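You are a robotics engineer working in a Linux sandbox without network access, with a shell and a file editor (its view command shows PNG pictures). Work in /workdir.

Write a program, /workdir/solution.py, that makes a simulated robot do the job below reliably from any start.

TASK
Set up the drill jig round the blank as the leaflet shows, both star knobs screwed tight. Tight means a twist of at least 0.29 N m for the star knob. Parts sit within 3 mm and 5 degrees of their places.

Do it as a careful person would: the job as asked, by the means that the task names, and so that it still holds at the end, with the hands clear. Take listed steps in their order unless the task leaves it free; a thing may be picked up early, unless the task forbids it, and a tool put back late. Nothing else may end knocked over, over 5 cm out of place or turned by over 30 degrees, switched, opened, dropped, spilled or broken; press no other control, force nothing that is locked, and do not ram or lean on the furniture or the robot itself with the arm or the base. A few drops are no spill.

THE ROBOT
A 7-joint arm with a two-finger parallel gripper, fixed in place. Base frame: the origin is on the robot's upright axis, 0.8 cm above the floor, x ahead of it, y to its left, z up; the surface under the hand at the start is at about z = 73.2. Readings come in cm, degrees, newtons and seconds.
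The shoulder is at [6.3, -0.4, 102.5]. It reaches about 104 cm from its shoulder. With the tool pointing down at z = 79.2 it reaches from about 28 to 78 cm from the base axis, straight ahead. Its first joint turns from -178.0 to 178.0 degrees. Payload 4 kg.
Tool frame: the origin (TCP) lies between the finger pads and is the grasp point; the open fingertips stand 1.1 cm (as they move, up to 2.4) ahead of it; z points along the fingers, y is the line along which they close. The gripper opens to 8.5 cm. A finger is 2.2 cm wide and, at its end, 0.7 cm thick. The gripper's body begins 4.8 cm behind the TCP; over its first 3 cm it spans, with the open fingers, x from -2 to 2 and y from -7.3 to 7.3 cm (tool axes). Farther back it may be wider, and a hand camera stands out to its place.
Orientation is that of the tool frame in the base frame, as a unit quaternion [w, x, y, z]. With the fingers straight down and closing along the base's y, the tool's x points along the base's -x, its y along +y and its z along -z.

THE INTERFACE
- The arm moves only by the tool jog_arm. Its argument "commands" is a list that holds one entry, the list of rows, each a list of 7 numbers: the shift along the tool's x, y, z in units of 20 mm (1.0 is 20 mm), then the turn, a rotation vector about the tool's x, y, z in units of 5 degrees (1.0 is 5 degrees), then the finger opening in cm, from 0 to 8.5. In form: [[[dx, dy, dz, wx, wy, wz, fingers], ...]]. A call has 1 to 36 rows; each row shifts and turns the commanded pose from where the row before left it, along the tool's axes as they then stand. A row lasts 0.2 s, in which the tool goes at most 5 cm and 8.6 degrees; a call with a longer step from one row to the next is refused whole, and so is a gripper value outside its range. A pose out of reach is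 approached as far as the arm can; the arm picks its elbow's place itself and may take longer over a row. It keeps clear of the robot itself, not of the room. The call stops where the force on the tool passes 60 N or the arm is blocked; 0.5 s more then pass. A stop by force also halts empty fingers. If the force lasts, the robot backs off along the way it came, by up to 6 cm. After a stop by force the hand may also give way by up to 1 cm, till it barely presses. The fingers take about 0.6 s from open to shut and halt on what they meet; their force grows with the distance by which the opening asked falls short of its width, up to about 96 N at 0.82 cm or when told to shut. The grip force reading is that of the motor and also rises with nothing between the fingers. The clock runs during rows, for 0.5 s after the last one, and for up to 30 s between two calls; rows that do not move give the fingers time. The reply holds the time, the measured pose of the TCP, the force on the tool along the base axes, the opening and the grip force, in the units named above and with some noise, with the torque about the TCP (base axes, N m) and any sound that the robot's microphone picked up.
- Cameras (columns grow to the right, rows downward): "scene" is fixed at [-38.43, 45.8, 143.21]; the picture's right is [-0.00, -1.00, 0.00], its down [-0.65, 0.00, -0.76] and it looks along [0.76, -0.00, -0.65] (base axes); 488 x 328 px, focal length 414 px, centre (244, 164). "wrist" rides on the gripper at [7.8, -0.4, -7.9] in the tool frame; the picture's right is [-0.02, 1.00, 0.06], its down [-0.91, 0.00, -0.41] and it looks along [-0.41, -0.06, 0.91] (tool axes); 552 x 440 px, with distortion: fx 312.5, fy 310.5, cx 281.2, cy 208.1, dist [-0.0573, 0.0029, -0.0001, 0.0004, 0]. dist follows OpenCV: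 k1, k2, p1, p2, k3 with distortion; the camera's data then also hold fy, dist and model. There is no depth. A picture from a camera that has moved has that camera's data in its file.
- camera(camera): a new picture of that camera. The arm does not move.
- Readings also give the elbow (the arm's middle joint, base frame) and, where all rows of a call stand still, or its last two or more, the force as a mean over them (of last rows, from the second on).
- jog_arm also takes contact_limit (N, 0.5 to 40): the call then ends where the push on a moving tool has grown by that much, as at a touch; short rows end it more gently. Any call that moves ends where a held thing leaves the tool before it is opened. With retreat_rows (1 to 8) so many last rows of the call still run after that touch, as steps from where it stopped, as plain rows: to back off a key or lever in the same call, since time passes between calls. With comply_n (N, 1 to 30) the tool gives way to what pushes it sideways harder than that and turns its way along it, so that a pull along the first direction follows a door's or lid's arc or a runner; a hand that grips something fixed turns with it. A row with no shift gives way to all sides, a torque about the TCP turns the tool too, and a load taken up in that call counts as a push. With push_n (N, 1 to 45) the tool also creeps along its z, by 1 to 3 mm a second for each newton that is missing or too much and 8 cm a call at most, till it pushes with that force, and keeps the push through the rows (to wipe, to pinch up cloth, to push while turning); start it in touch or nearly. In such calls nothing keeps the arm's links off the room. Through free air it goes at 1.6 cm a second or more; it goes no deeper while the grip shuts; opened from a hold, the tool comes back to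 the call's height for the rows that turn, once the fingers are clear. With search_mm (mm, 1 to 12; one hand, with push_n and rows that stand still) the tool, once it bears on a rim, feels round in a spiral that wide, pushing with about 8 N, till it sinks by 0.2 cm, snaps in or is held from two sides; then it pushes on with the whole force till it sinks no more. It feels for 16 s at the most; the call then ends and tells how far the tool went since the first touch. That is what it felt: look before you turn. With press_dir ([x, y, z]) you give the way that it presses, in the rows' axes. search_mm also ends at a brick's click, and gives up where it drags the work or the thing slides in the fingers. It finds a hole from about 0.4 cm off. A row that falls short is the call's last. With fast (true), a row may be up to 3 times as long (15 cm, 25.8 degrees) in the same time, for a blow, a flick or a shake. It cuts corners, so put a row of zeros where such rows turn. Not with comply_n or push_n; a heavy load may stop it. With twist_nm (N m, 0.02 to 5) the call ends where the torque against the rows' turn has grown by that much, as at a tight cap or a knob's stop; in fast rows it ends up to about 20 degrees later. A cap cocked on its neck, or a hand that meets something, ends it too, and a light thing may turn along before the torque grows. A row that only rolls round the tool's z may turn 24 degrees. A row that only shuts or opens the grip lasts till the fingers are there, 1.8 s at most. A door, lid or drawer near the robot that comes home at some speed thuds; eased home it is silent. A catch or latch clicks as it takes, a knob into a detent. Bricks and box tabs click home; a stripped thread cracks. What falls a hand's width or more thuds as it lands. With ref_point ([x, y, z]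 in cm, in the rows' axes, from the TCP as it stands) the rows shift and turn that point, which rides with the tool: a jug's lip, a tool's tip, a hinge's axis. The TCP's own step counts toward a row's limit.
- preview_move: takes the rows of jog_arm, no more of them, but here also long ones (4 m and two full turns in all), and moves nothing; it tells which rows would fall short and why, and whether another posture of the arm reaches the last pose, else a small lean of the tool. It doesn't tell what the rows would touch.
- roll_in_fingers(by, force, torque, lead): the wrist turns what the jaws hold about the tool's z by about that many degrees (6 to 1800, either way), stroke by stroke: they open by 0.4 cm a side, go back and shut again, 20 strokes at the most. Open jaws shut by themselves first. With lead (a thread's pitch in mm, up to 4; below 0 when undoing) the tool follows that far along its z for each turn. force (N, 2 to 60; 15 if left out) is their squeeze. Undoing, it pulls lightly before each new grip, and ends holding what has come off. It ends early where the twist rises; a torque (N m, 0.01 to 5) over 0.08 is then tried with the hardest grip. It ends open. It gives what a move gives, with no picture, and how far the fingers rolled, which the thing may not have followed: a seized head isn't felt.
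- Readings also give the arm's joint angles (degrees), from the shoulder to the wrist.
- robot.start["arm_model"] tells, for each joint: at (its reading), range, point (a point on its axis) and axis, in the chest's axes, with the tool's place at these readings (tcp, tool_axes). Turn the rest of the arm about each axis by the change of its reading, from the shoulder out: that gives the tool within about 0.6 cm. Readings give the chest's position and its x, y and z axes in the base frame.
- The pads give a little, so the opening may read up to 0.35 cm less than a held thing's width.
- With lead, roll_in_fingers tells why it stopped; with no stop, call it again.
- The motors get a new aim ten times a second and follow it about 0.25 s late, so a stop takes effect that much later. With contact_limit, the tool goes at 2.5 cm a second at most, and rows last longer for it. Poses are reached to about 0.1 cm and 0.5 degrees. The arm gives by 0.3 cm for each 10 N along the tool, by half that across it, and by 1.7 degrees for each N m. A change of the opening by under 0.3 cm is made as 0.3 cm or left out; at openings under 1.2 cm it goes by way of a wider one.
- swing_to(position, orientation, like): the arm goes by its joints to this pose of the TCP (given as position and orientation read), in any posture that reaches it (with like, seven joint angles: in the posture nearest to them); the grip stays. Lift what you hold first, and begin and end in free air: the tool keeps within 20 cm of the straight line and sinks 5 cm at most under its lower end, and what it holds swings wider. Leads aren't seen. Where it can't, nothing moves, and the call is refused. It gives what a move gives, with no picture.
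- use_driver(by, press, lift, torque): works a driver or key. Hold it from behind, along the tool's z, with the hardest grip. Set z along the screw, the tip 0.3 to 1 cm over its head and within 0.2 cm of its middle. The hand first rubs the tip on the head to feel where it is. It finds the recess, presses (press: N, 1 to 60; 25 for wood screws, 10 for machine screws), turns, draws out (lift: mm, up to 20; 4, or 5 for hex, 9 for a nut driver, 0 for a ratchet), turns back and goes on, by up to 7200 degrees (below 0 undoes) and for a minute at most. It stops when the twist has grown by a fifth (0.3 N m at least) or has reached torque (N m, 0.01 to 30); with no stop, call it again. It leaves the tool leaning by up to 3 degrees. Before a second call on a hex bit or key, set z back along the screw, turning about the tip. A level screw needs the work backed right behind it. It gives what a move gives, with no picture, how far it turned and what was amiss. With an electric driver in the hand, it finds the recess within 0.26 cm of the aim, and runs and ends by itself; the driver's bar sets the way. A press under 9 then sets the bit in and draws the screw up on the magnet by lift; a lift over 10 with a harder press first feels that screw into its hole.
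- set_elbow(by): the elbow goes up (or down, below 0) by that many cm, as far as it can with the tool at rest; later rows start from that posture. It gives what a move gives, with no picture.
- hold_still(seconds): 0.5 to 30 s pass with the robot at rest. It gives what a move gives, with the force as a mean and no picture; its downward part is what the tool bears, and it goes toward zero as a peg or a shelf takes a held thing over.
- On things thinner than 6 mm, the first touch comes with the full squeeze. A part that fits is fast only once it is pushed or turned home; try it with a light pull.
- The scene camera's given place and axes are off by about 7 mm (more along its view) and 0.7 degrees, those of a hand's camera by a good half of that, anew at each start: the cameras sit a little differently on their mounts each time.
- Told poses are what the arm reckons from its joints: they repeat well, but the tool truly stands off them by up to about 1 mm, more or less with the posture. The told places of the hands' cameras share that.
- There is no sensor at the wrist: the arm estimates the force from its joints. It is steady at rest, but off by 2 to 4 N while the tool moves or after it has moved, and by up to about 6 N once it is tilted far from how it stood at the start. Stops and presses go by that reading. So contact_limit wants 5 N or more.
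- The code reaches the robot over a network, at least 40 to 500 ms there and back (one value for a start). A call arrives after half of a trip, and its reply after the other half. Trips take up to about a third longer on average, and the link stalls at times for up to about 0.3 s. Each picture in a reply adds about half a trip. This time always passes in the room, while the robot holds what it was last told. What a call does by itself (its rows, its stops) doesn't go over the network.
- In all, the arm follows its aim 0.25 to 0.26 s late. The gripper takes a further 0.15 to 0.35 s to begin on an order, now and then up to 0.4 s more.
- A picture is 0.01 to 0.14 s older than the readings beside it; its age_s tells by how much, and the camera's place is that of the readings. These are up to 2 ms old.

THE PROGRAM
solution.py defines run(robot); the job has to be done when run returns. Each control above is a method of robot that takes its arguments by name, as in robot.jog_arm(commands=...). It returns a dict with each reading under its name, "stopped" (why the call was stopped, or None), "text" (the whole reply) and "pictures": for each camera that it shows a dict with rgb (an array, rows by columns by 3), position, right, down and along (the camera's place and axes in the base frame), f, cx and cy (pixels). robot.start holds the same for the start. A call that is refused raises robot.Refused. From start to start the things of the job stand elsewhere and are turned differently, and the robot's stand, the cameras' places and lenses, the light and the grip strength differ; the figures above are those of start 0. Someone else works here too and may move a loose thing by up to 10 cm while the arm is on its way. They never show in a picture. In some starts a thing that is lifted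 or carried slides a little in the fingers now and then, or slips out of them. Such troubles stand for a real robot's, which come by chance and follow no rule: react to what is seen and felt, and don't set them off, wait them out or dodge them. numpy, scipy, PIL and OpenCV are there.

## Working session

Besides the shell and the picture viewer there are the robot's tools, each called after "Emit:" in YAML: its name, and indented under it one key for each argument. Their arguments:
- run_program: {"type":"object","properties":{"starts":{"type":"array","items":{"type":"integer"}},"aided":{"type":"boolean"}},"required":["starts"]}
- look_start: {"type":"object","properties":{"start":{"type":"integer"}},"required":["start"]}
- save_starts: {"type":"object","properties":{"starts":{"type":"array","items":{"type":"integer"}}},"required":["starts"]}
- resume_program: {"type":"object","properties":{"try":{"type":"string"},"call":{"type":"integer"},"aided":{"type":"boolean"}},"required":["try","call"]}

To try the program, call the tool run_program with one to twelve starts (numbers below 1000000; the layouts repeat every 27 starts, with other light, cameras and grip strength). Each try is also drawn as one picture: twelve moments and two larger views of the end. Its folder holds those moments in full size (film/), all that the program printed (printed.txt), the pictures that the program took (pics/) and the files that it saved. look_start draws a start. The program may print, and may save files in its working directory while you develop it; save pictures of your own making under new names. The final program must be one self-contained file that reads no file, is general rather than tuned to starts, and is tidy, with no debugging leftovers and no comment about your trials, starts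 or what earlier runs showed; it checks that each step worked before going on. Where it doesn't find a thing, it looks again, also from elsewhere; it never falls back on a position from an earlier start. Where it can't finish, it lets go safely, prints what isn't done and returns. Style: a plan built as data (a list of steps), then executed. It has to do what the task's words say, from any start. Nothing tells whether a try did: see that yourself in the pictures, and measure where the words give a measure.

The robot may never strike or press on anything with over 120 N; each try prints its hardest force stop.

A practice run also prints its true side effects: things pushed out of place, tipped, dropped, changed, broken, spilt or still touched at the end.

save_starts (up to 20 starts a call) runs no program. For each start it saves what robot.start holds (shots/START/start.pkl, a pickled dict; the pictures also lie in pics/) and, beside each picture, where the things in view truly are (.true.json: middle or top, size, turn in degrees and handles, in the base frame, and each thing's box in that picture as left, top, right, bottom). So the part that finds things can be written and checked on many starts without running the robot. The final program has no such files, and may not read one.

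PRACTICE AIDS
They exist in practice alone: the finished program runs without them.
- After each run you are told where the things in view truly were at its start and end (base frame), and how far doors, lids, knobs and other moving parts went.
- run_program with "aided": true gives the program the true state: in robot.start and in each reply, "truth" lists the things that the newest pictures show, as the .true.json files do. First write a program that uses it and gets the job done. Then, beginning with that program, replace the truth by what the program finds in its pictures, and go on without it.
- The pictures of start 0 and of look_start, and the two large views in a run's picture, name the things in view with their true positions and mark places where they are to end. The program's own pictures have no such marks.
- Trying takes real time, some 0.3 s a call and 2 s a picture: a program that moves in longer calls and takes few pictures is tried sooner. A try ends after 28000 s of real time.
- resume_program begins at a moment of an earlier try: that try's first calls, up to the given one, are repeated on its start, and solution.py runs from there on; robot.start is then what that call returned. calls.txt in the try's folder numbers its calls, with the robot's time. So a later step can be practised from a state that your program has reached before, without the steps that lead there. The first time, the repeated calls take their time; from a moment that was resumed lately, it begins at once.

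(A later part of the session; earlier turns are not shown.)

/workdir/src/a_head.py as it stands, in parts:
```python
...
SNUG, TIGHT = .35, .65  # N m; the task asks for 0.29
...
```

Emit:
run_program:
  starts: [4,14,41,22,23,27,28,29,30,32,33,8]
  aided: true

```text
start 4: the program ran to its end; ended at 1198 s after 416 calls; force stops 0; side effects: none; picture: runs/016_start4/film.png
truly, at the start (base frame, cm): jig base middle [56.3, 22.6, 78.6], turned -79.0 degrees; locating pin middle [39.0, 28.7, 76.5], turned 47.0 degrees; rest button middle [48.9, -10.9, 76.0], turned -22.0 degrees; locating pin middle [33.2, 36.9, 76.5], turned 113.0 degrees; rest button middle [66.3, 18.7, 76.0], turned 83.0 degrees; aluminium blank middle [54.3, 0.8, 75.4], turned -97.0 degrees; bush plate middle [44.6, 17.7, 76.4], turned 88.0 degrees; gold drill bush middle [46.7, -1.7, 76.0], turned -146.0 degrees; black drill bush middle [58.8, 48.3, 76.0], turned -48.0 degrees; black drill bush middle [64.9, 25.2, 76.0], turned 37.0 degrees; gold drill bush middle [43.8, 41.8, 76.0], turned -145.0 degrees; spacer middle [61.7, 2.3, 76.3], turned 93.0 degrees; thick washer middle [56.9, 40.8, 76.4], turned -163.0 degrees; spacer middle [54.8, 54.7, 76.3], turned -102.0 degrees; thick washer middle [48.6, 38.3, 76.4], turned 10.0 degrees; star knob middle [44.5, 48.8, 76.4], turned 64.0 degrees
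truly, at the end (base frame, cm): jig base middle [56.2, 22.5, 78.6], turned -79.0 degrees; rest button middle [58.0, 22.9, 76.7], turned 29.0 degrees; aluminium blank middle [56.2, 22.5, 78.5], turned -79.0 degrees; bush plate middle [56.3, 22.6, 80.3], turned 101.0 degrees; gold drill bush middle [55.4, 26.9, 80.8], turned -117.0 degrees; black drill bush middle [56.0, 24.0, 80.8], turned 3.0 degrees; black drill bush middle [56.6, 21.2, 80.8], turned 78.0 degrees; gold drill bush middle [57.2, 18.2, 80.8], turned -140.0 degrees; thick washer middle [54.3, 31.7, 81.1], turned 154.0 degrees; spacer middle [54.4, 31.8, 78.2], turned -63.0 degrees; thick washer middle [58.1, 13.3, 81.1], turned -13.0 degrees; star knob middle [54.4, 31.8, 83.0], turned 138.0 degrees; star knob middle [58.1, 13.3, 83.0], turned 108.0 degrees; washer pegs middle [52.7, 39.5, 75.6], turned -163.0 degrees; drill jig leaflet middle [77.1, 26.3, 87.5], turned -76.0 degrees; plate rest middle [44.5, 14.8, 75.3], turned -94.0 degrees
P2: rest button left fingers.
P8: washer left fingers.
END

start 14: the program ran to its end; ended at 1782 s after 867 calls; force stops 1, the hardest at 74 N; side effects: none; picture: runs/016_start14/film.png
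truly, at the start (base frame, cm): jig base middle [36.4, 63.3, 77.5], turned -44.0 degrees; locating pin middle [21.9, 64.5, 75.6], turned 9.0 degrees; rest button middle [42.0, 43.8, 75.1], turned 91.0 degrees; locating pin middle [36.1, 36.6, 75.6], turned 163.0 degrees; rest button middle [23.6, 74.4, 75.1], turned 56.0 degrees; aluminium blank middle [14.0, 76.6, 74.6], turned -28.0 degrees; bush plate middle [27.8, 46.4, 75.8], turned 141.0 degrees; gold drill bush middle [52.3, 30.7, 75.1], turned 151.0 degrees; black drill bush middle [45.2, 35.3, 75.1], turned 62.0 degrees; black drill bush middle [11.8, 65.3, 75.1], turned -161.0 degrees; gold drill bush middle [16.3, 87.0, 75.1], turned -43.0 degrees; spacer middle [38.0, 46.5, 75.5], turned -32.0 degrees; thick washer middle [47.9, 41.6, 75.7], turned -31.0 degrees; spacer middle [57.2, 51.6, 75.5], turned -173.0 degrees; thick washer middle [54.9, 36.6, 75.7], turned 134.0 degrees; star knob middle [7.5, 70.1, 75.5], turned 88.0 degrees
truly, at the end (base frame, cm): jig base middle [31.0, 63.7, 77.5], turned -87.0 degrees; rest button middle [29.4, 63.6, 75.8], turned 5.0 degrees; aluminium blank middle [31.1, 63.7, 77.5], turned -88.0 degrees; bush plate middle [31.0, 63.7, 79.1], turned 93.0 degrees; gold drill bush middle [30.9, 67.7, 79.5], turned 127.0 degrees; black drill bush middle [31.0, 65.0, 79.5], turned 112.0 degrees; black drill bush middle [31.1, 62.3, 79.5], turned -141.0 degrees; gold drill bush middle [31.2, 59.7, 79.5], turned -143.0 degrees; spacer middle [31.4, 55.1, 77.2], turned 7.0 degrees; thick washer middle [31.4, 55.1, 79.8], turned -29.0 degrees; thick washer middle [30.7, 72.2, 79.8], turned 144.0 degrees; star knob middle [20.9, 59.4, 75.5], turned 91.0 degrees; star knob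 middle [31.4, 55.1, 81.6], turned 136.0 degrees; plate rest middle [26.0, 47.5, 74.7], turned -33.0 degrees; pin rail middle [6.8, 62.1, 74.7], turned -36.0 degrees; drill jig leaflet middle [47.9, 77.7, 88.1], turned -36.0 degrees
P9: arm fell short of its goal.
P9: jig is not where it was.
P9: no grip suits star knob.
FAILED 15
END

start 41: the program ran to its end; ended at 2082 s after 936 calls; force stops 0; side effects: none; picture: runs/016_start41/film.png
truly, at the start (base frame, cm): jig base middle [36.4, 63.3, 77.5], turned -44.0 degrees; locating pin middle [21.9, 64.5, 75.6], turned 9.0 degrees; rest button middle [42.0, 43.8, 75.1], turned 91.0 degrees; locating pin middle [36.1, 36.6, 75.6], turned 163.0 degrees; rest button middle [23.6, 74.4, 75.1], turned 56.0 degrees; aluminium blank middle [13.9, 76.6, 74.6], turned -28.0 degrees; bush plate middle [27.8, 46.4, 75.8], turned 141.0 degrees; gold drill bush middle [52.3, 30.7, 75.1], turned 151.0 degrees; black drill bush middle [45.2, 35.3, 75.1], turned 62.0 degrees; black drill bush middle [11.8, 65.3, 75.1], turned -161.0 degrees; gold drill bush middle [16.3, 87.0, 75.1], turned -43.0 degrees; spacer middle [38.0, 46.5, 75.5], turned -32.0 degrees; thick washer middle [47.9, 41.6, 75.7], turned -31.0 degrees; spacer middle [57.1, 51.6, 75.5], turned -173.0 degrees; thick washer middle [54.9, 36.6, 75.7], turned 134.0 degrees; star knob middle [7.5, 70.1, 75.5], turned 88.0 degrees
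truly, at the end (base frame, cm): jig base middle [36.6, 63.0, 77.5], turned -46.0 degrees; aluminium blank middle [36.6, 63.0, 77.5], turned -46.0 degrees; bush plate middle [36.6, 63.0, 79.1], turned 134.0 degrees; gold drill bush middle [33.8, 65.9, 79.5], turned 163.0 degrees; black drill bush middle [35.7, 64.0, 79.5], turned 155.0 degrees; black drill bush middle [37.6, 62.0, 79.5], turned -99.0 degrees; gold drill bush middle [39.4, 60.1, 79.5], turned -95.0 degrees; spacer middle [42.6, 56.8, 77.2], turned 49.0 degrees; thick washer middle [42.6, 56.8, 79.8], turned 13.0 degrees; thick washer middle [30.6, 69.1, 79.8], turned 161.0 degrees; star knob middle [22.8, 60.5, 75.5], turned 78.0 degrees; star knob middle [42.6, 56.8, 81.6], turned -137.0 degrees; plate rest middle [26.0, 47.5, 74.7], turned -33.0 degrees; pin rail middle [6.7, 62.1, 74.7], turned -36.0 degrees; washer pegs middle [44.4, 48.6, 75.0], turned -11.0 degrees; drill jig leaflet middle [47.4, 77.2, 88.1], turned -36.0 degrees
P3: INJ locating pin.
P7: INJ gold bush.
P8: washer is not where it was.
P9: INJ star knob.
P9: no grip suits star knob.
FAILED 15
END

start 22: the program ran to its end; ended at 1328 s after 483 calls; force stops 0; side effects: none; picture: runs/016_start22/film.png
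truly, at the start (base frame, cm): jig base middle [47.0, 50.8, 77.4], turned 121.0 degrees; locating pin middle [16.3, 66.4, 75.5], turned -75.0 degrees; rest button middle [59.4, 33.9, 75.0], turned 82.0 degrees; locating pin middle [23.3, 48.7, 75.5], turned -149.0 degrees; rest button middle [44.8, 37.5, 75.0], turned -76.0 degrees; aluminium blank middle [27.8, 75.3, 74.4], turned -46.0 degrees; bush plate middle [37.0, 33.4, 75.6], turned -54.0 degrees; gold drill bush middle [27.3, 58.4, 75.0], turned -17.0 degrees; black drill bush middle [21.0, 60.7, 75.0], turned -10.0 degrees; black drill bush middle [47.9, 24.7, 75.0], turned 129.0 degrees; gold drill bush middle [37.3, 66.7, 75.0], turned 46.0 degrees; spacer middle [21.5, 65.7, 75.3], turned -143.0 degrees; thick washer middle [50.4, 28.7, 75.6], turned -40.0 degrees; spacer middle [70.5, 37.9, 75.3], turned -58.0 degrees; thick washer middle [57.5, 25.5, 75.6], turned 169.0 degrees; star knob middle [28.5, 48.4, 75.4], turned -30.0 degrees
truly, at the end (base frame, cm): jig base middle [46.7, 50.7, 77.4], turned 121.0 degrees; aluminium blank middle [46.7, 50.7, 77.4], turned -59.0 degrees; bush plate middle [46.7, 50.7, 79.1], turned -59.0 degrees; gold drill bush middle [44.6, 54.2, 79.5], turned -34.0 degrees; black drill bush middle [45.9, 51.9, 79.5], turned 40.0 degrees; black drill bush middle [47.4, 49.5, 79.5], turned -37.0 degrees; gold drill bush middle [48.8, 47.1, 79.5], turned 23.0 degrees; spacer middle [42.1, 58.3, 77.1], turned -102.0 degrees; thick washer middle [51.3, 43.1, 79.8], turned 2.0 degrees; thick washer middle [42.1, 58.2, 79.8], turned -165.0 degrees; star knob middle [51.3, 43.1, 81.6], turned 130.0 degrees; star knob middle [42.1, 58.3, 81.6], turned -150.0 degrees;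 drill jig leaflet middle [57.4, 66.7, 88.0], turned -46.0 degrees; plate rest middle [36.8, 36.5, 74.5], turned -58.0 degrees; pin rail middle [14.0, 58.1, 75.6], turned -52.0 degrees; washer pegs middle [54.0, 27.1, 74.8], turned -25.0 degrees
P2: INJ rest button.
P7: INJ gold bush.
P7: INJ black bush.
END

start 23: the program ran to its end; ended at 1675 s after 574 calls; force stops 0; side effects: none; picture: runs/016_start23/film.png
truly, at the start (base frame, cm): jig base middle [43.2, 48.6, 78.2], turned -54.0 degrees; locating pin middle [36.1, 42.5, 76.2], turned 168.0 degrees; rest button middle [48.4, 19.9, 75.7], turned -19.0 degrees; locating pin middle [24.1, 73.6, 76.2], turned 166.0 degrees; rest button middle [19.1, 70.3, 75.7], turned 26.0 degrees; aluminium blank middle [30.5, 73.1, 75.1], turned -63.0 degrees; bush plate middle [33.9, 33.2, 76.1], turned 125.0 degrees; gold drill bush middle [28.3, 65.4, 75.7], turned 178.0 degrees; black drill bush middle [58.9, 37.9, 75.7], turned 113.0 degrees; black drill bush middle [22.2, 45.2, 75.7], turned -22.0 degrees; gold drill bush middle [43.5, 61.5, 75.7], turned -59.0 degrees; spacer middle [25.2, 60.0, 76.0], turned -153.0 degrees; thick washer middle [54.9, 29.8, 76.3], turned 122.0 degrees; spacer middle [28.2, 52.2, 76.0], turned 126.0 degrees; thick washer middle [57.1, 21.8, 76.3], turned 84.0 degrees; star knob middle [54.6, 46.9, 76.1], turned 127.0 degrees
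truly, at the end (base frame, cm): jig base middle [43.1, 48.5, 78.2], turned -55.0 degrees; rest button middle [44.6, 49.5, 76.4], turned 164.0 degrees; aluminium blank middle [43.1, 48.4, 78.2], turned -55.0 degrees; bush plate middle [43.1, 48.5, 79.9], turned 125.0 degrees; gold drill bush middle [40.6, 52.0, 80.4], turned 170.0 degrees; black drill bush middle [42.3, 49.6, 80.4], turned -46.0 degrees; black drill bush middle [43.9, 47.3, 80.4], turned 28.0 degrees; gold drill bush middle [45.7, 44.9, 80.4], turned -7.0 degrees; thick washer middle [48.5, 40.9, 80.7], turned -178.0 degrees; spacer middle [48.5, 40.9, 77.9], turned 179.0 degrees; thick washer middle [37.7, 56.0, 80.7], turned 150.0 degrees; star knob middle [37.7, 56.1, 82.6], turned 76.0 degrees; star knob middle [48.5, 40.9, 82.6], turned -41.0 degrees; drill jig leaflet middle [60.6, 60.6, 88.2], turned -51.0 degrees; pin rail middle [15.8, 59.0, 75.1], turned -52.0 degrees; plate rest middle [33.2, 34.5, 75.0], turned -47.0 degrees
P2: fingers missed rest button.
P2: rest button left fingers.
P6: INJ bush plate.
P7: INJ black bush.
P8: INJ washer.
END

start 27: the program ran to its end; ended at 1391 s after 492 calls; force stops 0; side effects: none; picture: runs/016_start27/film.png
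truly, at the start (base frame, cm): jig base middle [42.3, 53.0, 76.7], turned -41.0 degrees; locating pin middle [69.6, 44.5, 74.8], turned -61.0 degrees; rest button middle [5.5, 62.1, 74.3], turned 57.0 degrees; locating pin middle [27.7, 57.7, 74.8], turned -15.0 degrees; rest button middle [56.0, 45.5, 74.3], turned -102.0 degrees; aluminium blank middle [15.4, 72.7, 73.8], turned 39.0 degrees; bush plate middle [36.2, 44.5, 74.9], turned 138.0 degrees; gold drill bush middle [26.8, 63.6, 74.3], turned -7.0 degrees; black drill bush middle [44.7, 30.4, 74.3], turned 65.0 degrees; black drill bush middle [49.2, 31.2, 74.3], turned 178.0 degrees; gold drill bush middle [41.7, 63.1, 74.3], turned 85.0 degrees; spacer middle [41.2, 66.6, 74.7], turned -61.0 degrees; thick washer middle [51.3, 39.3, 75.0], turned 126.0 degrees; spacer middle [19.1, 64.9, 74.7], turned -161.0 degrees; thick washer middle [55.8, 32.2, 75.0], turned -77.0 degrees; star knob middle [28.1, 69.0, 74.7], turned -165.0 degrees
truly, at the end (base frame, cm): jig base middle [42.3, 53.1, 76.7], turned -41.0 degrees; aluminium blank middle [42.3, 53.1, 76.6], turned 139.0 degrees; bush plate middle [42.3, 53.1, 78.2], turned 139.0 degrees; gold drill bush middle [39.4, 55.7, 78.6], turned -29.0 degrees; black drill bush middle [41.3, 54.0, 78.6], turned 166.0 degrees; black drill bush middle [43.3, 52.3, 78.6], turned -75.0 degrees; gold drill bush middle [45.3, 50.5, 78.6], turned 64.0 degrees; thick washer middle [48.6, 47.5, 78.9], turned 94.0 degrees; thick washer middle [36.0, 58.6, 78.9], turned -12.0 degrees; star knob middle [48.6, 47.5, 80.6], turned -29.0 degrees; star knob middle [36.0, 58.6, 80.6], turned -34.0 degrees; plate rest middle [35.9, 43.3, 73.9], turned -59.0 degrees;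 drill jig leaflet middle [54.2, 72.5, 86.9], turned -41.0 degrees; pin rail middle [12.5, 60.8, 73.9], turned -41.0 degrees; washer pegs middle [53.6, 35.8, 74.2], turned -57.0 degrees
P3: INJ locating pin.
P5: INJ spacer.
P7: gold bush left fingers.
P7: INJ gold bush.
END

start 28: the program ran to its end; ended at 1733 s after 596 calls; force stops 0; side effects: none; picture: runs/016_start28/film.png
truly, at the start (base frame, cm): jig base middle [43.3, 42.0, 78.8], turned -34.0 degrees; locating pin middle [19.6, 55.8, 76.7], turned -147.0 degrees; rest button middle [8.2, 48.9, 76.2], turned 41.0 degrees; locating pin middle [38.8, 57.4, 76.7], turned 134.0 degrees; rest button middle [43.5, 32.0, 76.2], turned -40.0 degrees; aluminium blank middle [58.7, 24.3, 75.6], turned -38.0 degrees; bush plate middle [36.6, 30.4, 76.6], turned -41.0 degrees; gold drill bush middle [67.2, 18.8, 76.2], turned -5.0 degrees; black drill bush middle [53.4, 15.8, 76.2], turned -45.0 degrees; black drill bush middle [28.6, 56.9, 76.2], turned 87.0 degrees; gold drill bush middle [25.8, 53.8, 76.2], turned 45.0 degrees; spacer middle [22.5, 63.8, 76.5], turned 45.0 degrees; thick washer middle [34.5, 61.0, 76.6], turned -44.0 degrees; spacer middle [22.1, 59.2, 76.5], turned -154.0 degrees; thick washer middle [28.0, 66.8, 76.6], turned 126.0 degrees; star knob middle [59.6, 35.8, 76.6], turned 139.0 degrees
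truly, at the end (base frame, cm): jig base middle [43.3, 42.0, 78.8], turned -34.0 degrees; aluminium blank middle [43.3, 42.0, 78.8], turned -34.0 degrees; bush plate middle [43.3, 42.0, 80.6], turned -34.0 degrees; gold drill bush middle [39.6, 44.5, 81.1], turned 35.0 degrees; black drill bush middle [42.1, 42.9, 81.1], turned -91.0 degrees; black drill bush middle [44.6, 41.1, 81.1], turned -20.0 degrees; gold drill bush middle [47.1, 39.5, 81.1], turned 26.0 degrees; thick washer middle [51.3, 36.6, 81.4], turned -109.0 degrees; thick washer middle [35.4, 47.4, 81.4], turned 102.0 degrees; star knob middle [51.3, 36.6, 83.4], turned 127.0 degrees; star knob middle [35.4, 47.4, 83.4], turned -116.0 degrees; pin rail middle [19.5, 48.1, 75.6], turned -44.0 degrees; washer pegs middle [31.2, 63.9, 75.8], turned 139.0 degrees; plate rest middle [36.6, 30.4, 75.5], turned -41.0 degrees; drill jig leaflet middle [59.0, 57.0, 88.8], turned -45.0 degrees
P2: rest button left fingers.
P3: INJ locating pin.
P3: locating pin left fingers.
P7: INJ gold bush.
P8: washer left fingers.
P9: INJ star knob.
END

start 29: the program ran to its end; ended at 2134 s after 746 calls; force stops 2, the hardest at 69 N; side effects: none; picture: runs/016_start29/film.png
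truly, at the start (base frame, cm): jig base middle [33.9, 54.3, 78.0], turned -47.0 degrees; locating pin middle [7.6, 76.2, 76.0], turned -172.0 degrees; rest button middle [41.8, 28.6, 75.4], turned -97.0 degrees; locating pin middle [16.1, 77.3, 76.0], turned -96.0 degrees; rest button middle [-4.0, 57.4, 75.4], turned 132.0 degrees; aluminium blank middle [46.5, 36.9, 74.9], turned 157.0 degrees; bush plate middle [21.4, 40.7, 75.9], turned 159.0 degrees; gold drill bush middle [14.7, 58.3, 75.4], turned -42.0 degrees; black drill bush middle [51.1, 43.9, 75.4], turned -33.0 degrees; black drill bush middle [11.5, 61.8, 75.4], turned -8.0 degrees; gold drill bush middle [20.1, 54.3, 75.4], turned -144.0 degrees; spacer middle [30.0, 45.7, 75.8], turned 52.0 degrees; thick washer middle [15.0, 65.8, 75.9], turned 136.0 degrees; spacer middle [35.0, 31.2, 75.8], turned 47.0 degrees; thick washer middle [9.4, 71.5, 75.9], turned -55.0 degrees; star knob middle [46.5, 23.8, 75.9], turned 35.0 degrees
truly, at the end (base frame, cm): jig base middle [36.0, 56.0, 78.0], turned -31.0 degrees; aluminium blank middle [36.0, 56.0, 78.0], turned -31.0 degrees; bush plate middle [36.0, 56.0, 79.7], turned 149.0 degrees; gold drill bush middle [32.2, 58.2, 80.2], turned -49.0 degrees; black drill bush middle [37.2, 55.2, 80.2], turned 68.0 degrees; black drill bush middle [34.7, 56.7, 80.2], turned 100.0 degrees; gold drill bush middle [39.7, 53.7, 80.2], turned -144.0 degrees; spacer middle [27.9, 60.9, 77.7], turned 143.0 degrees; thick washer middle [28.0, 60.8, 80.5], turned 45.0 degrees; star knob middle [28.0, 60.8, 82.4], turned -18.0 degrees; star knob middle [43.9, 51.1, 82.4], turned -173.0 degrees; drill jig leaflet middle [44.7, 69.7, 88.6], turned -37.0 degrees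; washer pegs middle [12.2, 68.6, 75.1], turned 133.0 degrees; plate rest middle [22.3, 41.6, 74.8], turned -28.0 degrees; pin rail middle [3.7, 55.6, 74.9], turned -37.0 degrees
P2: INJ rest button.
P8: INJ washer.
P9: star knob is not in its seat.
P9: jig is not where it was.
P9: star knob is not where it was.
P9: star knob does not go in.
END

start 30: the program ran to its end; ended at 1302 s after 472 calls; force stops 0; side effects: none; picture: runs/016_start30/film.png
truly, at the start (base frame, cm): jig base middle [33.3, 50.5, 77.5], turned -22.0 degrees; locating pin middle [5.7, 69.6, 75.6], turned 81.0 degrees; rest button middle [4.7, 51.6, 75.1], turned -20.0 degrees; locating pin middle [12.5, 59.3, 75.6], turned 26.0 degrees; rest button middle [4.4, 64.6, 75.1], turned 172.0 degrees; aluminium blank middle [16.7, 69.6, 74.6], turned -54.0 degrees; bush plate middle [25.1, 40.1, 75.7], turned -15.0 degrees; gold drill bush middle [29.5, 64.6, 75.1], turned -137.0 degrees; black drill bush middle [10.2, 62.1, 75.1], turned 76.0 degrees; black drill bush middle [34.0, 32.0, 75.1], turned 159.0 degrees; gold drill bush middle [16.4, 49.7, 75.1], turned 81.0 degrees; spacer middle [42.3, 55.9, 75.4], turned 66.0 degrees; thick washer middle [46.3, 32.8, 75.7], turned 110.0 degrees; spacer middle [18.0, 55.6, 75.4], turned -108.0 degrees; thick washer middle [51.0, 27.1, 75.7], turned -42.0 degrees; star knob middle [34.4, 62.4, 75.5], turned -19.0 degrees
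truly, at the end (base frame, cm): jig base middle [33.3, 50.4, 77.5], turned -23.0 degrees; aluminium blank middle [33.3, 50.5, 77.5], turned 157.0 degrees; bush plate middle [33.3, 50.4, 79.1], turned -23.0 degrees; gold drill bush middle [37.0, 48.9, 79.5], turned 174.0 degrees; black drill bush middle [32.0, 50.9, 79.5], turned 172.0 degrees; black drill bush middle [34.5, 49.9, 79.5], turned 88.0 degrees; gold drill bush middle [29.5, 52.0, 79.5], turned -149.0 degrees; spacer middle [41.3, 47.1, 77.2], turned 42.0 degrees; thick washer middle [41.3, 47.1, 79.8], turned 108.0 degrees; thick washer middle [25.2, 53.7, 79.8], turned 39.0 degrees; star knob middle [41.3, 47.1, 81.6], turned 157.0 degrees; star knob middle [25.2, 53.8, 81.6], turned -18.0 degrees; plate rest middle [24.7, 41.5, 74.6], turned -34.0 degrees; pin rail middle [6.6, 57.5, 74.6], turned -40.0 degrees; drill jig leaflet middle [48.6, 69.1, 88.0], turned -40.0 degrees; washer pegs middle [48.5, 30.0, 74.9], turned -51.0 degrees
P3: INJ locating pin.
P5: INJ spacer.
P7: INJ gold bush.
END

start 32: the program ran to its end; ended at 1727 s after 666 calls; force stops 0; side effects: none; picture: runs/016_start32/film.png
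truly, at the start (base frame, cm): jig base middle [40.8, 50.1, 77.6], turned -35.0 degrees; locating pin middle [31.8, 64.9, 75.6], turned 142.0 degrees; rest button middle [18.6, 58.7, 75.1], turned 162.0 degrees; locating pin middle [22.3, 60.6, 75.6], turned 135.0 degrees; rest button middle [26.6, 54.9, 75.1], turned 71.0 degrees; aluminium blank middle [22.3, 69.8, 74.6], turned -29.0 degrees; bush plate middle [27.3, 39.1, 75.6], turned 140.0 degrees; gold drill bush middle [36.5, 82.2, 75.1], turned -18.0 degrees; black drill bush middle [18.5, 64.3, 75.1], turned -139.0 degrees; black drill bush middle [60.2, 37.9, 75.1], turned 77.0 degrees; gold drill bush middle [38.6, 42.3, 75.1], turned 89.0 degrees; spacer middle [31.5, 47.6, 75.5], turned -35.0 degrees; thick washer middle [47.3, 35.6, 75.8], turned 145.0 degrees; spacer middle [45.7, 21.3, 75.5], turned -168.0 degrees; thick washer middle [54.7, 32.1, 75.8], turned -35.0 degrees; star knob middle [41.5, 37.5, 75.6], turned -49.0 degrees
truly, at the end (base frame, cm): jig base middle [40.9, 50.1, 77.6], turned -35.0 degrees; aluminium blank middle [40.9, 50.1, 77.6], turned 146.0 degrees; bush plate middle [40.9, 50.1, 79.3], turned -35.0 degrees; gold drill bush middle [37.4, 52.5, 79.8], turned -41.0 degrees; black drill bush middle [39.7, 50.9, 79.8], turned -76.0 degrees; black drill bush middle [42.1, 49.3, 79.8], turned 8.0 degrees; gold drill bush middle [44.4, 47.7, 79.8], turned 68.0 degrees; spacer middle [48.4, 45.0, 77.3], turned -131.0 degrees; thick washer middle [48.4, 44.9, 80.1], turned 89.0 degrees; spacer middle [33.4, 55.3, 77.3], turned -57.0 degrees; thick washer middle [52.1, 44.0, 74.2], turned -135.0 degrees; star knob middle [41.5, 37.5, 75.6], turned -49.0 degrees; star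 knob middle [71.4, 38.7, 75.6], turned -24.0 degrees; washer pegs middle [55.4, 38.8, 74.9], turned -8.0 degrees; drill jig leaflet middle [54.9, 63.4, 86.8], turned -44.0 degrees; plate rest middle [28.6, 41.0, 74.6], turned -52.0 degrees
P3: locating pin is not where it was.
P3: INJ locating pin.
P4: INJ blank.
P8: INJ washer.
P8: fingers missed washer.
FAILED 13

start 33: the program ran to its end; ended at 1661 s after 526 calls; force stops 0; side effects: none; picture: runs/016_start33/film.png
truly, at the start (base frame, cm): jig base middle [37.2, 42.5, 78.5], turned 152.0 degrees; locating pin middle [4.5, 46.7, 76.5], turned -108.0 degrees; rest button middle [11.6, 51.0, 76.0], turned -157.0 degrees; locating pin middle [16.2, 66.9, 76.5], turned 129.0 degrees; rest button middle [24.8, 50.1, 76.0], turned -75.0 degrees; aluminium blank middle [21.6, 58.2, 75.4], turned -142.0 degrees; bush plate middle [27.9, 29.0, 76.5], turned 148.0 degrees; gold drill bush middle [33.9, 56.9, 76.0], turned 147.0 degrees; black drill bush middle [47.6, 16.6, 76.0], turned 177.0 degrees; black drill bush middle [17.0, 73.5, 76.0], turned -74.0 degrees; gold drill bush middle [11.8, 56.9, 76.0], turned 38.0 degrees; spacer middle [49.4, 34.0, 76.3], turned 6.0 degrees; thick washer middle [50.2, 24.4, 76.6], turned 97.0 degrees; spacer middle [16.4, 49.7, 76.3], turned -118.0 degrees; thick washer middle [53.8, 17.5, 76.6], turned -64.0 degrees; star knob middle [68.8, 37.4, 76.4], turned 170.0 degrees
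truly, at the end (base frame, cm): jig base middle [36.7, 41.5, 78.5], turned 147.0 degrees; aluminium blank middle [36.7, 41.5, 78.4], turned 146.0 degrees; bush plate middle [36.7, 41.5, 80.1], turned 147.0 degrees; gold drill bush middle [40.2, 39.2, 80.6], turned -179.0 degrees; black drill bush middle [37.9, 40.7, 80.6], turned -66.0 degrees; black drill bush middle [35.5, 42.3, 80.6], turned -16.0 degrees; gold drill bush middle [33.2, 43.8, 80.6], turned 16.0 degrees; thick washer middle [44.2, 36.5, 80.9], turned 88.0 degrees; spacer middle [29.1, 46.5, 78.1], turned -47.0 degrees; thick washer middle [29.1, 46.4, 80.9], turned 9.0 degrees; star knob middle [29.1, 46.4, 82.7], turned -114.0 degrees; star knob middle [44.2, 36.5, 82.7], turned 87.0 degrees; plate rest middle [29.8, 29.8, 75.4], turned -34.0 degrees; drill jig leaflet middle [48.5, 62.5, 88.6], turned -37.0 degrees; pin rail middle [7.6, 48.2, 75.5], turned -37.0 degrees; washer pegs middle [52.0, 20.9, 75.8], turned -62.0 degrees
P2: INJ rest button.
P2: rest button left fingers.
P5: INJ spacer.
P7: INJ gold bush.
P9: jig is not where it was.
END

start 8: the program ran to its end; ended at 1977 s after 655 calls; force stops 0; side effects: none; picture: runs/016_start8/film.png
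truly, at the start (base frame, cm): jig base middle [47.1, 42.1, 78.4], turned -38.0 degrees; locating pin middle [23.6, 37.3, 76.2], turned 53.0 degrees; rest button middle [32.5, 67.6, 75.7], turned 143.0 degrees; locating pin middle [45.3, 29.6, 76.2], turned -134.0 degrees; rest button middle [20.6, 42.0, 75.7], turned 161.0 degrees; aluminium blank middle [29.3, 56.9, 75.1], turned -57.0 degrees; bush plate middle [35.4, 30.9, 76.1], turned 119.0 degrees; gold drill bush middle [56.4, 29.7, 75.7], turned 85.0 degrees; black drill bush middle [48.4, 51.1, 75.7], turned -148.0 degrees; black drill bush middle [23.3, 53.7, 75.7], turned 133.0 degrees; gold drill bush middle [28.8, 47.1, 75.7], turned -132.0 degrees; spacer middle [51.9, 14.0, 76.1], turned 27.0 degrees; thick washer middle [55.7, 20.0, 76.3], turned -61.0 degrees; spacer middle [48.4, 23.8, 76.1], turned -138.0 degrees; thick washer middle [59.3, 13.1, 76.3], turned 142.0 degrees; star knob middle [42.9, 69.7, 76.2], turned -129.0 degrees
truly, at the end (base frame, cm): jig base middle [47.1, 41.7, 78.4], turned -39.0 degrees; aluminium blank middle [47.0, 41.7, 78.3], turned 141.0 degrees; bush plate middle [47.1, 41.7, 80.1], turned -39.0 degrees; gold drill bush middle [50.6, 38.9, 80.6], turned 166.0 degrees; black drill bush middle [48.2, 40.8, 80.6], turned 92.0 degrees; black drill bush middle [45.9, 42.7, 80.6], turned 51.0 degrees; gold drill bush middle [43.6, 44.6, 80.6], turned -123.0 degrees; spacer middle [39.5, 47.7, 78.0], turned 144.0 degrees; thick washer middle [39.6, 47.8, 80.9], turned 131.0 degrees; star knob middle [54.6, 35.6, 82.9], turned -60.0 degrees; star knob middle [39.5, 47.8, 82.9], turned -19.0 degrees; plate rest middle [34.9, 33.1, 75.0], turned -49.0 degrees;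 drill jig leaflet middle [63.7, 54.9, 87.3], turned -47.0 degrees; pin rail middle [18.7, 50.8, 75.2], turned -49.0 degrees; washer pegs middle [57.3, 16.6, 75.4], turned -62.0 degrees
P3: INJ locating pin.
P5: INJ spacer.
P7: INJ black bush.
P8: washer left fingers.
P9: star knob left fingers.
P9: star knob does not go in.
END
```

```bash
cd /workdir && cp -r src dev/src_016; cat > dev/k2.sh <<'E'
#!/bin/bash
# k2.sh run start pattern lines [skip]
awk "/$3/{f=1} f" /workdir/runs/$1_start$2/log.txt | sed -E "s/jog_ //; s/; the commanded[^J]*/ /; s/'//g; s/contact_limit: /cl/; s/ +/ /g; s/\. / /g; s/\.\]/]/g; s/\[ /[/g; s/ \]/]/g; s/view => (None )?//; s/TRUE [a-z ]* err/ERR/; s/, force: 20//; s/, lead: 1.5//; s/the twist at the wrist rose to the torque asked for/TIGHT/; s/[a-z][a-z 0-9:]* as was asked/STOP/; s/star //g; s/ M\[[^ ]* [^ ]* / M/; s/J\[[^ ]* [^ ]* [^ ]* ([^ ]*) [^ ]* [^ ]* /J\1,/; s/\b0\././g; s/(refind|close_on|inspect|see_held) <[^>]*>/\1/" | grep -vE "^ <|^ [0-9]+ pic| g8.5 ->|^tighten|set_ n" | tail -n +${5:-1} | cut -c1-150 | head -$4
E
chmod +x dev/k2.sh; dev/k2.sh 016 29 'insert #14' 26; echo; dev/k2.sh 016 33 'insert #14' 52 | grep -E "roll|PRINT|track|thread|push|proud"
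```

```text
insert #14:knob
 379 t738 n36 g0.0 -> <[40.3 47.38 86.81] [89.68 -.32 -.16]> F[0 0 -0] M0.06] op4.12/44 J70,40]
 see_held<knob [40.31 47.5 82.97] y96.3 t0.2 m0.57>ERR [.01 0 2.67] tilt 0 yaw 171.0
 track_jig <jig base [33.93 54.38 74.25] y132.7 t0.0 m1.00> ERR [.03 .08 .05] tilt 0 yaw -47.0
 381 t739 n1 g0.0 -> <[40.27 47.37 86.42] [89.68 -.4 -.08]> F[1 1 0] M0.24] op4.12/44 J70,40]
 382 t741 n13 g0.0 {cl8} -> <[40.26 47.31 85.63] [89.68 -.49 -.16]> F[-1 -1 2] M-.19] op4.12/43 as was asked J71,40]
 383 t747 n20 g0.0 {push_n: 8} -> <[40.32 47.61 85.48] [-110.11 -.13 -.19]> F[1 2 5] M-.02] op4.12/43 J72,-137]
 384 t748 n1 g0.0 -> <[40.32 47.61 85.48] [-110.11 -.23 -.12]> F[-0 2 7] M-.15] op4.12/44 J72,-137]
 385 t749 n16 g0.0 {cl5} -> <[40.31 47.61 85.48] [-110.11 -.32 -.06]> F[4 2 -1] M-.18] op4.12/43 as was asked J72,-137]
 start_thread => True 
 386 t750 n1 g5.2 -> <[40.18 47.44 85.49] [-110.11 .1 .35]> F[-1 0 0] M-.14] op5.27/0 J72,-138]
 387 t751 n2 g5.2 {cl12} -> <[40.32 47.51 84.87] [-110.11 .2 .28]> F[0 -0 3] M0.09] op5.27/0 J72,-138]
 388 t811 roll n1 g0.0 {by: 1080, torque: .35} -> <[40.23 47.44 84.65] [-140.38 -.56 -.53]> F[2 1 0] M-.09] op6.05/0 750.0 J74,-173]
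 389 t812 n1 g6.0 {cl12} -> <[40.23 47.43 84.85] [-140.27 .04 .11]> F[2 -1 -0] M-.02] op6.05/0 J72,-173]
 390 t873 roll n1 g0.0 {by: 1080, torque: .35} -> <[40.29 47.41 84.61] [-130.97 -.54 -.63]> F[0 -0 1] M-.27] op6.09/0 710.0 J73,-165]
 391 t874 n1 g6.1 {cl12} -> <[40.31 47.38 84.91] [-130.97 -.16 .2]> F[0 -1 0] M-.12] op6.09/0 J72,-166]
 392 t942 roll n1 g0.0 {by: 1080, torque: .35} -> <[40.12 47.14 84.63] [-22.73 -0 0]> F[1 -0 1] M0.04] op6.09/0 TIGHT 656.0 J73,-73]
 393 t943 n1 g6.1 {cl12} -> <[40.12 47.14 84.86] [-22.73 -0 0]> F[1 -0 0] M-.03] op6.09/0 J72,-73]
 394 t955 roll n1 g0.0 {by: 15, torque: .65} -> <[39.87 46.73 84.89] [-28.96 .11 -.44]> F[0 1 1] M-.09] op6.11/0 TIGHT 1.0 J73,-78]
 395 t956 n3 g6.1 -> <[39.9 46.76 88.95] [-28.96 .09 -.33]> F[-0 0 0] M-.41] op6.11/0 J70,-78]
 track_jig <jig base [34.42 54.56 74.23] y129.8 t0.0 m0.67> ERR [.72 .66 .03] tilt 0 yaw -50.0
PRINT Picture 9 of the leaflet: the knob is not in its seat.
let_go
 397 t957 n2 g6.1 -> <[39.87 46.73 92.13] [-28.96 .11 -.44]> F[-0 0 0] M-.11] op6.11/0 J68,-79]
 inspect => <knob [46.59 23.33 74.45] y125.7 t11.8 m0.84> ERR [-.05 -.2 .25] tilt 0 yaw 35.0
 survey => None 

 track_jig <jig base [37.21 42.44 74.77] y151.8 t0.0 m1.00> ERR [.01 -.06 -.03] tilt 0 yaw 152.0
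 453 t1053 n20 g0.0 {push_n: 8} -> <[45.18 38.22 85.88] [-113.99 -.16 -.03]> F[-2 -3 7] M-.01] op4.00/89 J82,-134]
 start_thread => True 
 458 t1120 roll n1 g0.0 {by: 1080, torque: .35} -> <[45.15 38.2 85.03] [-154.35 .15 -.39]> F[0 -0 -1] M0.03] op5.80/0 760.0 J82,-173]
 460 t1183 roll n1 g0.0 {by: 1080, torque: .35} -> <[45.15 38.21 84.95] [-154.35 -.25 -.06]> F[0 0 0] M-.03] op5.80/0 720.0 J82,-174]
 462 t1253 roll n1 g0.0 {by: 1080, torque: .35} -> <[45 37.95 84.89] [-68.81 -.76 -.1]> F[-0 -1 0] M-.13] op5.80/0 TIGHT 687.0 J82,-100]
 464 t1268 roll n1 g0.0 {by: 15, torque: .65} -> <[44.65 37.29 85.22] [-83.35 .3 -.34]> F[1 -0 0] M-.08] op5.83/0 15.0 J83,-113]
 466 t1282 roll n1 g0.0 {by: 15, torque: .65} -> <[44.36 37.1 85.06] [-87.89 .09 .24]> F[1 -1 -2] M-.03] op5.83/0 TIGHT .0 J85,-117]
PRINT Picture 9 of the leaflet: the jig is not where it was.
 495 t1375 roll n1 g0.0 {by: 1080, torque: .35} -> <[44.31 36.51 84.99] [44.3 -.48 -1.17]> F[0 0 -1] M0.06] op5.72/0 TIGHT .0 J85,0]
 497 t1389 roll n1 g0.0 {by: 15, torque: .65} -> <[44.31 36.53 85.05] [42.45 -.06 -.47]> F[-2 -1 -0] M0.03] op5.72/0 TIGHT .0 J85,-2]
 track_jig <jig base [36.86 41.59 74.77] y145.7 t0.0 m0.99> ERR [.06 -.01 -.03] tilt 0 yaw 146.0
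 proud #14:knob => .04 ERR [.02 -.01 .5] tilt 0 yaw 87.0
 track_jig <jig base [36.86 41.58 74.78] y145.7 t0.0 m0.98> ERR [.06 -.02 -.02] tilt 0 yaw 146.0
 510 t1420 n20 g0.0 {push_n: 8} -> <[29.33 46.53 85.85] [-95.15 -4.02 1.04]> F[-4 -6 5] M-.01] op3.89/88 J92,-134]
```

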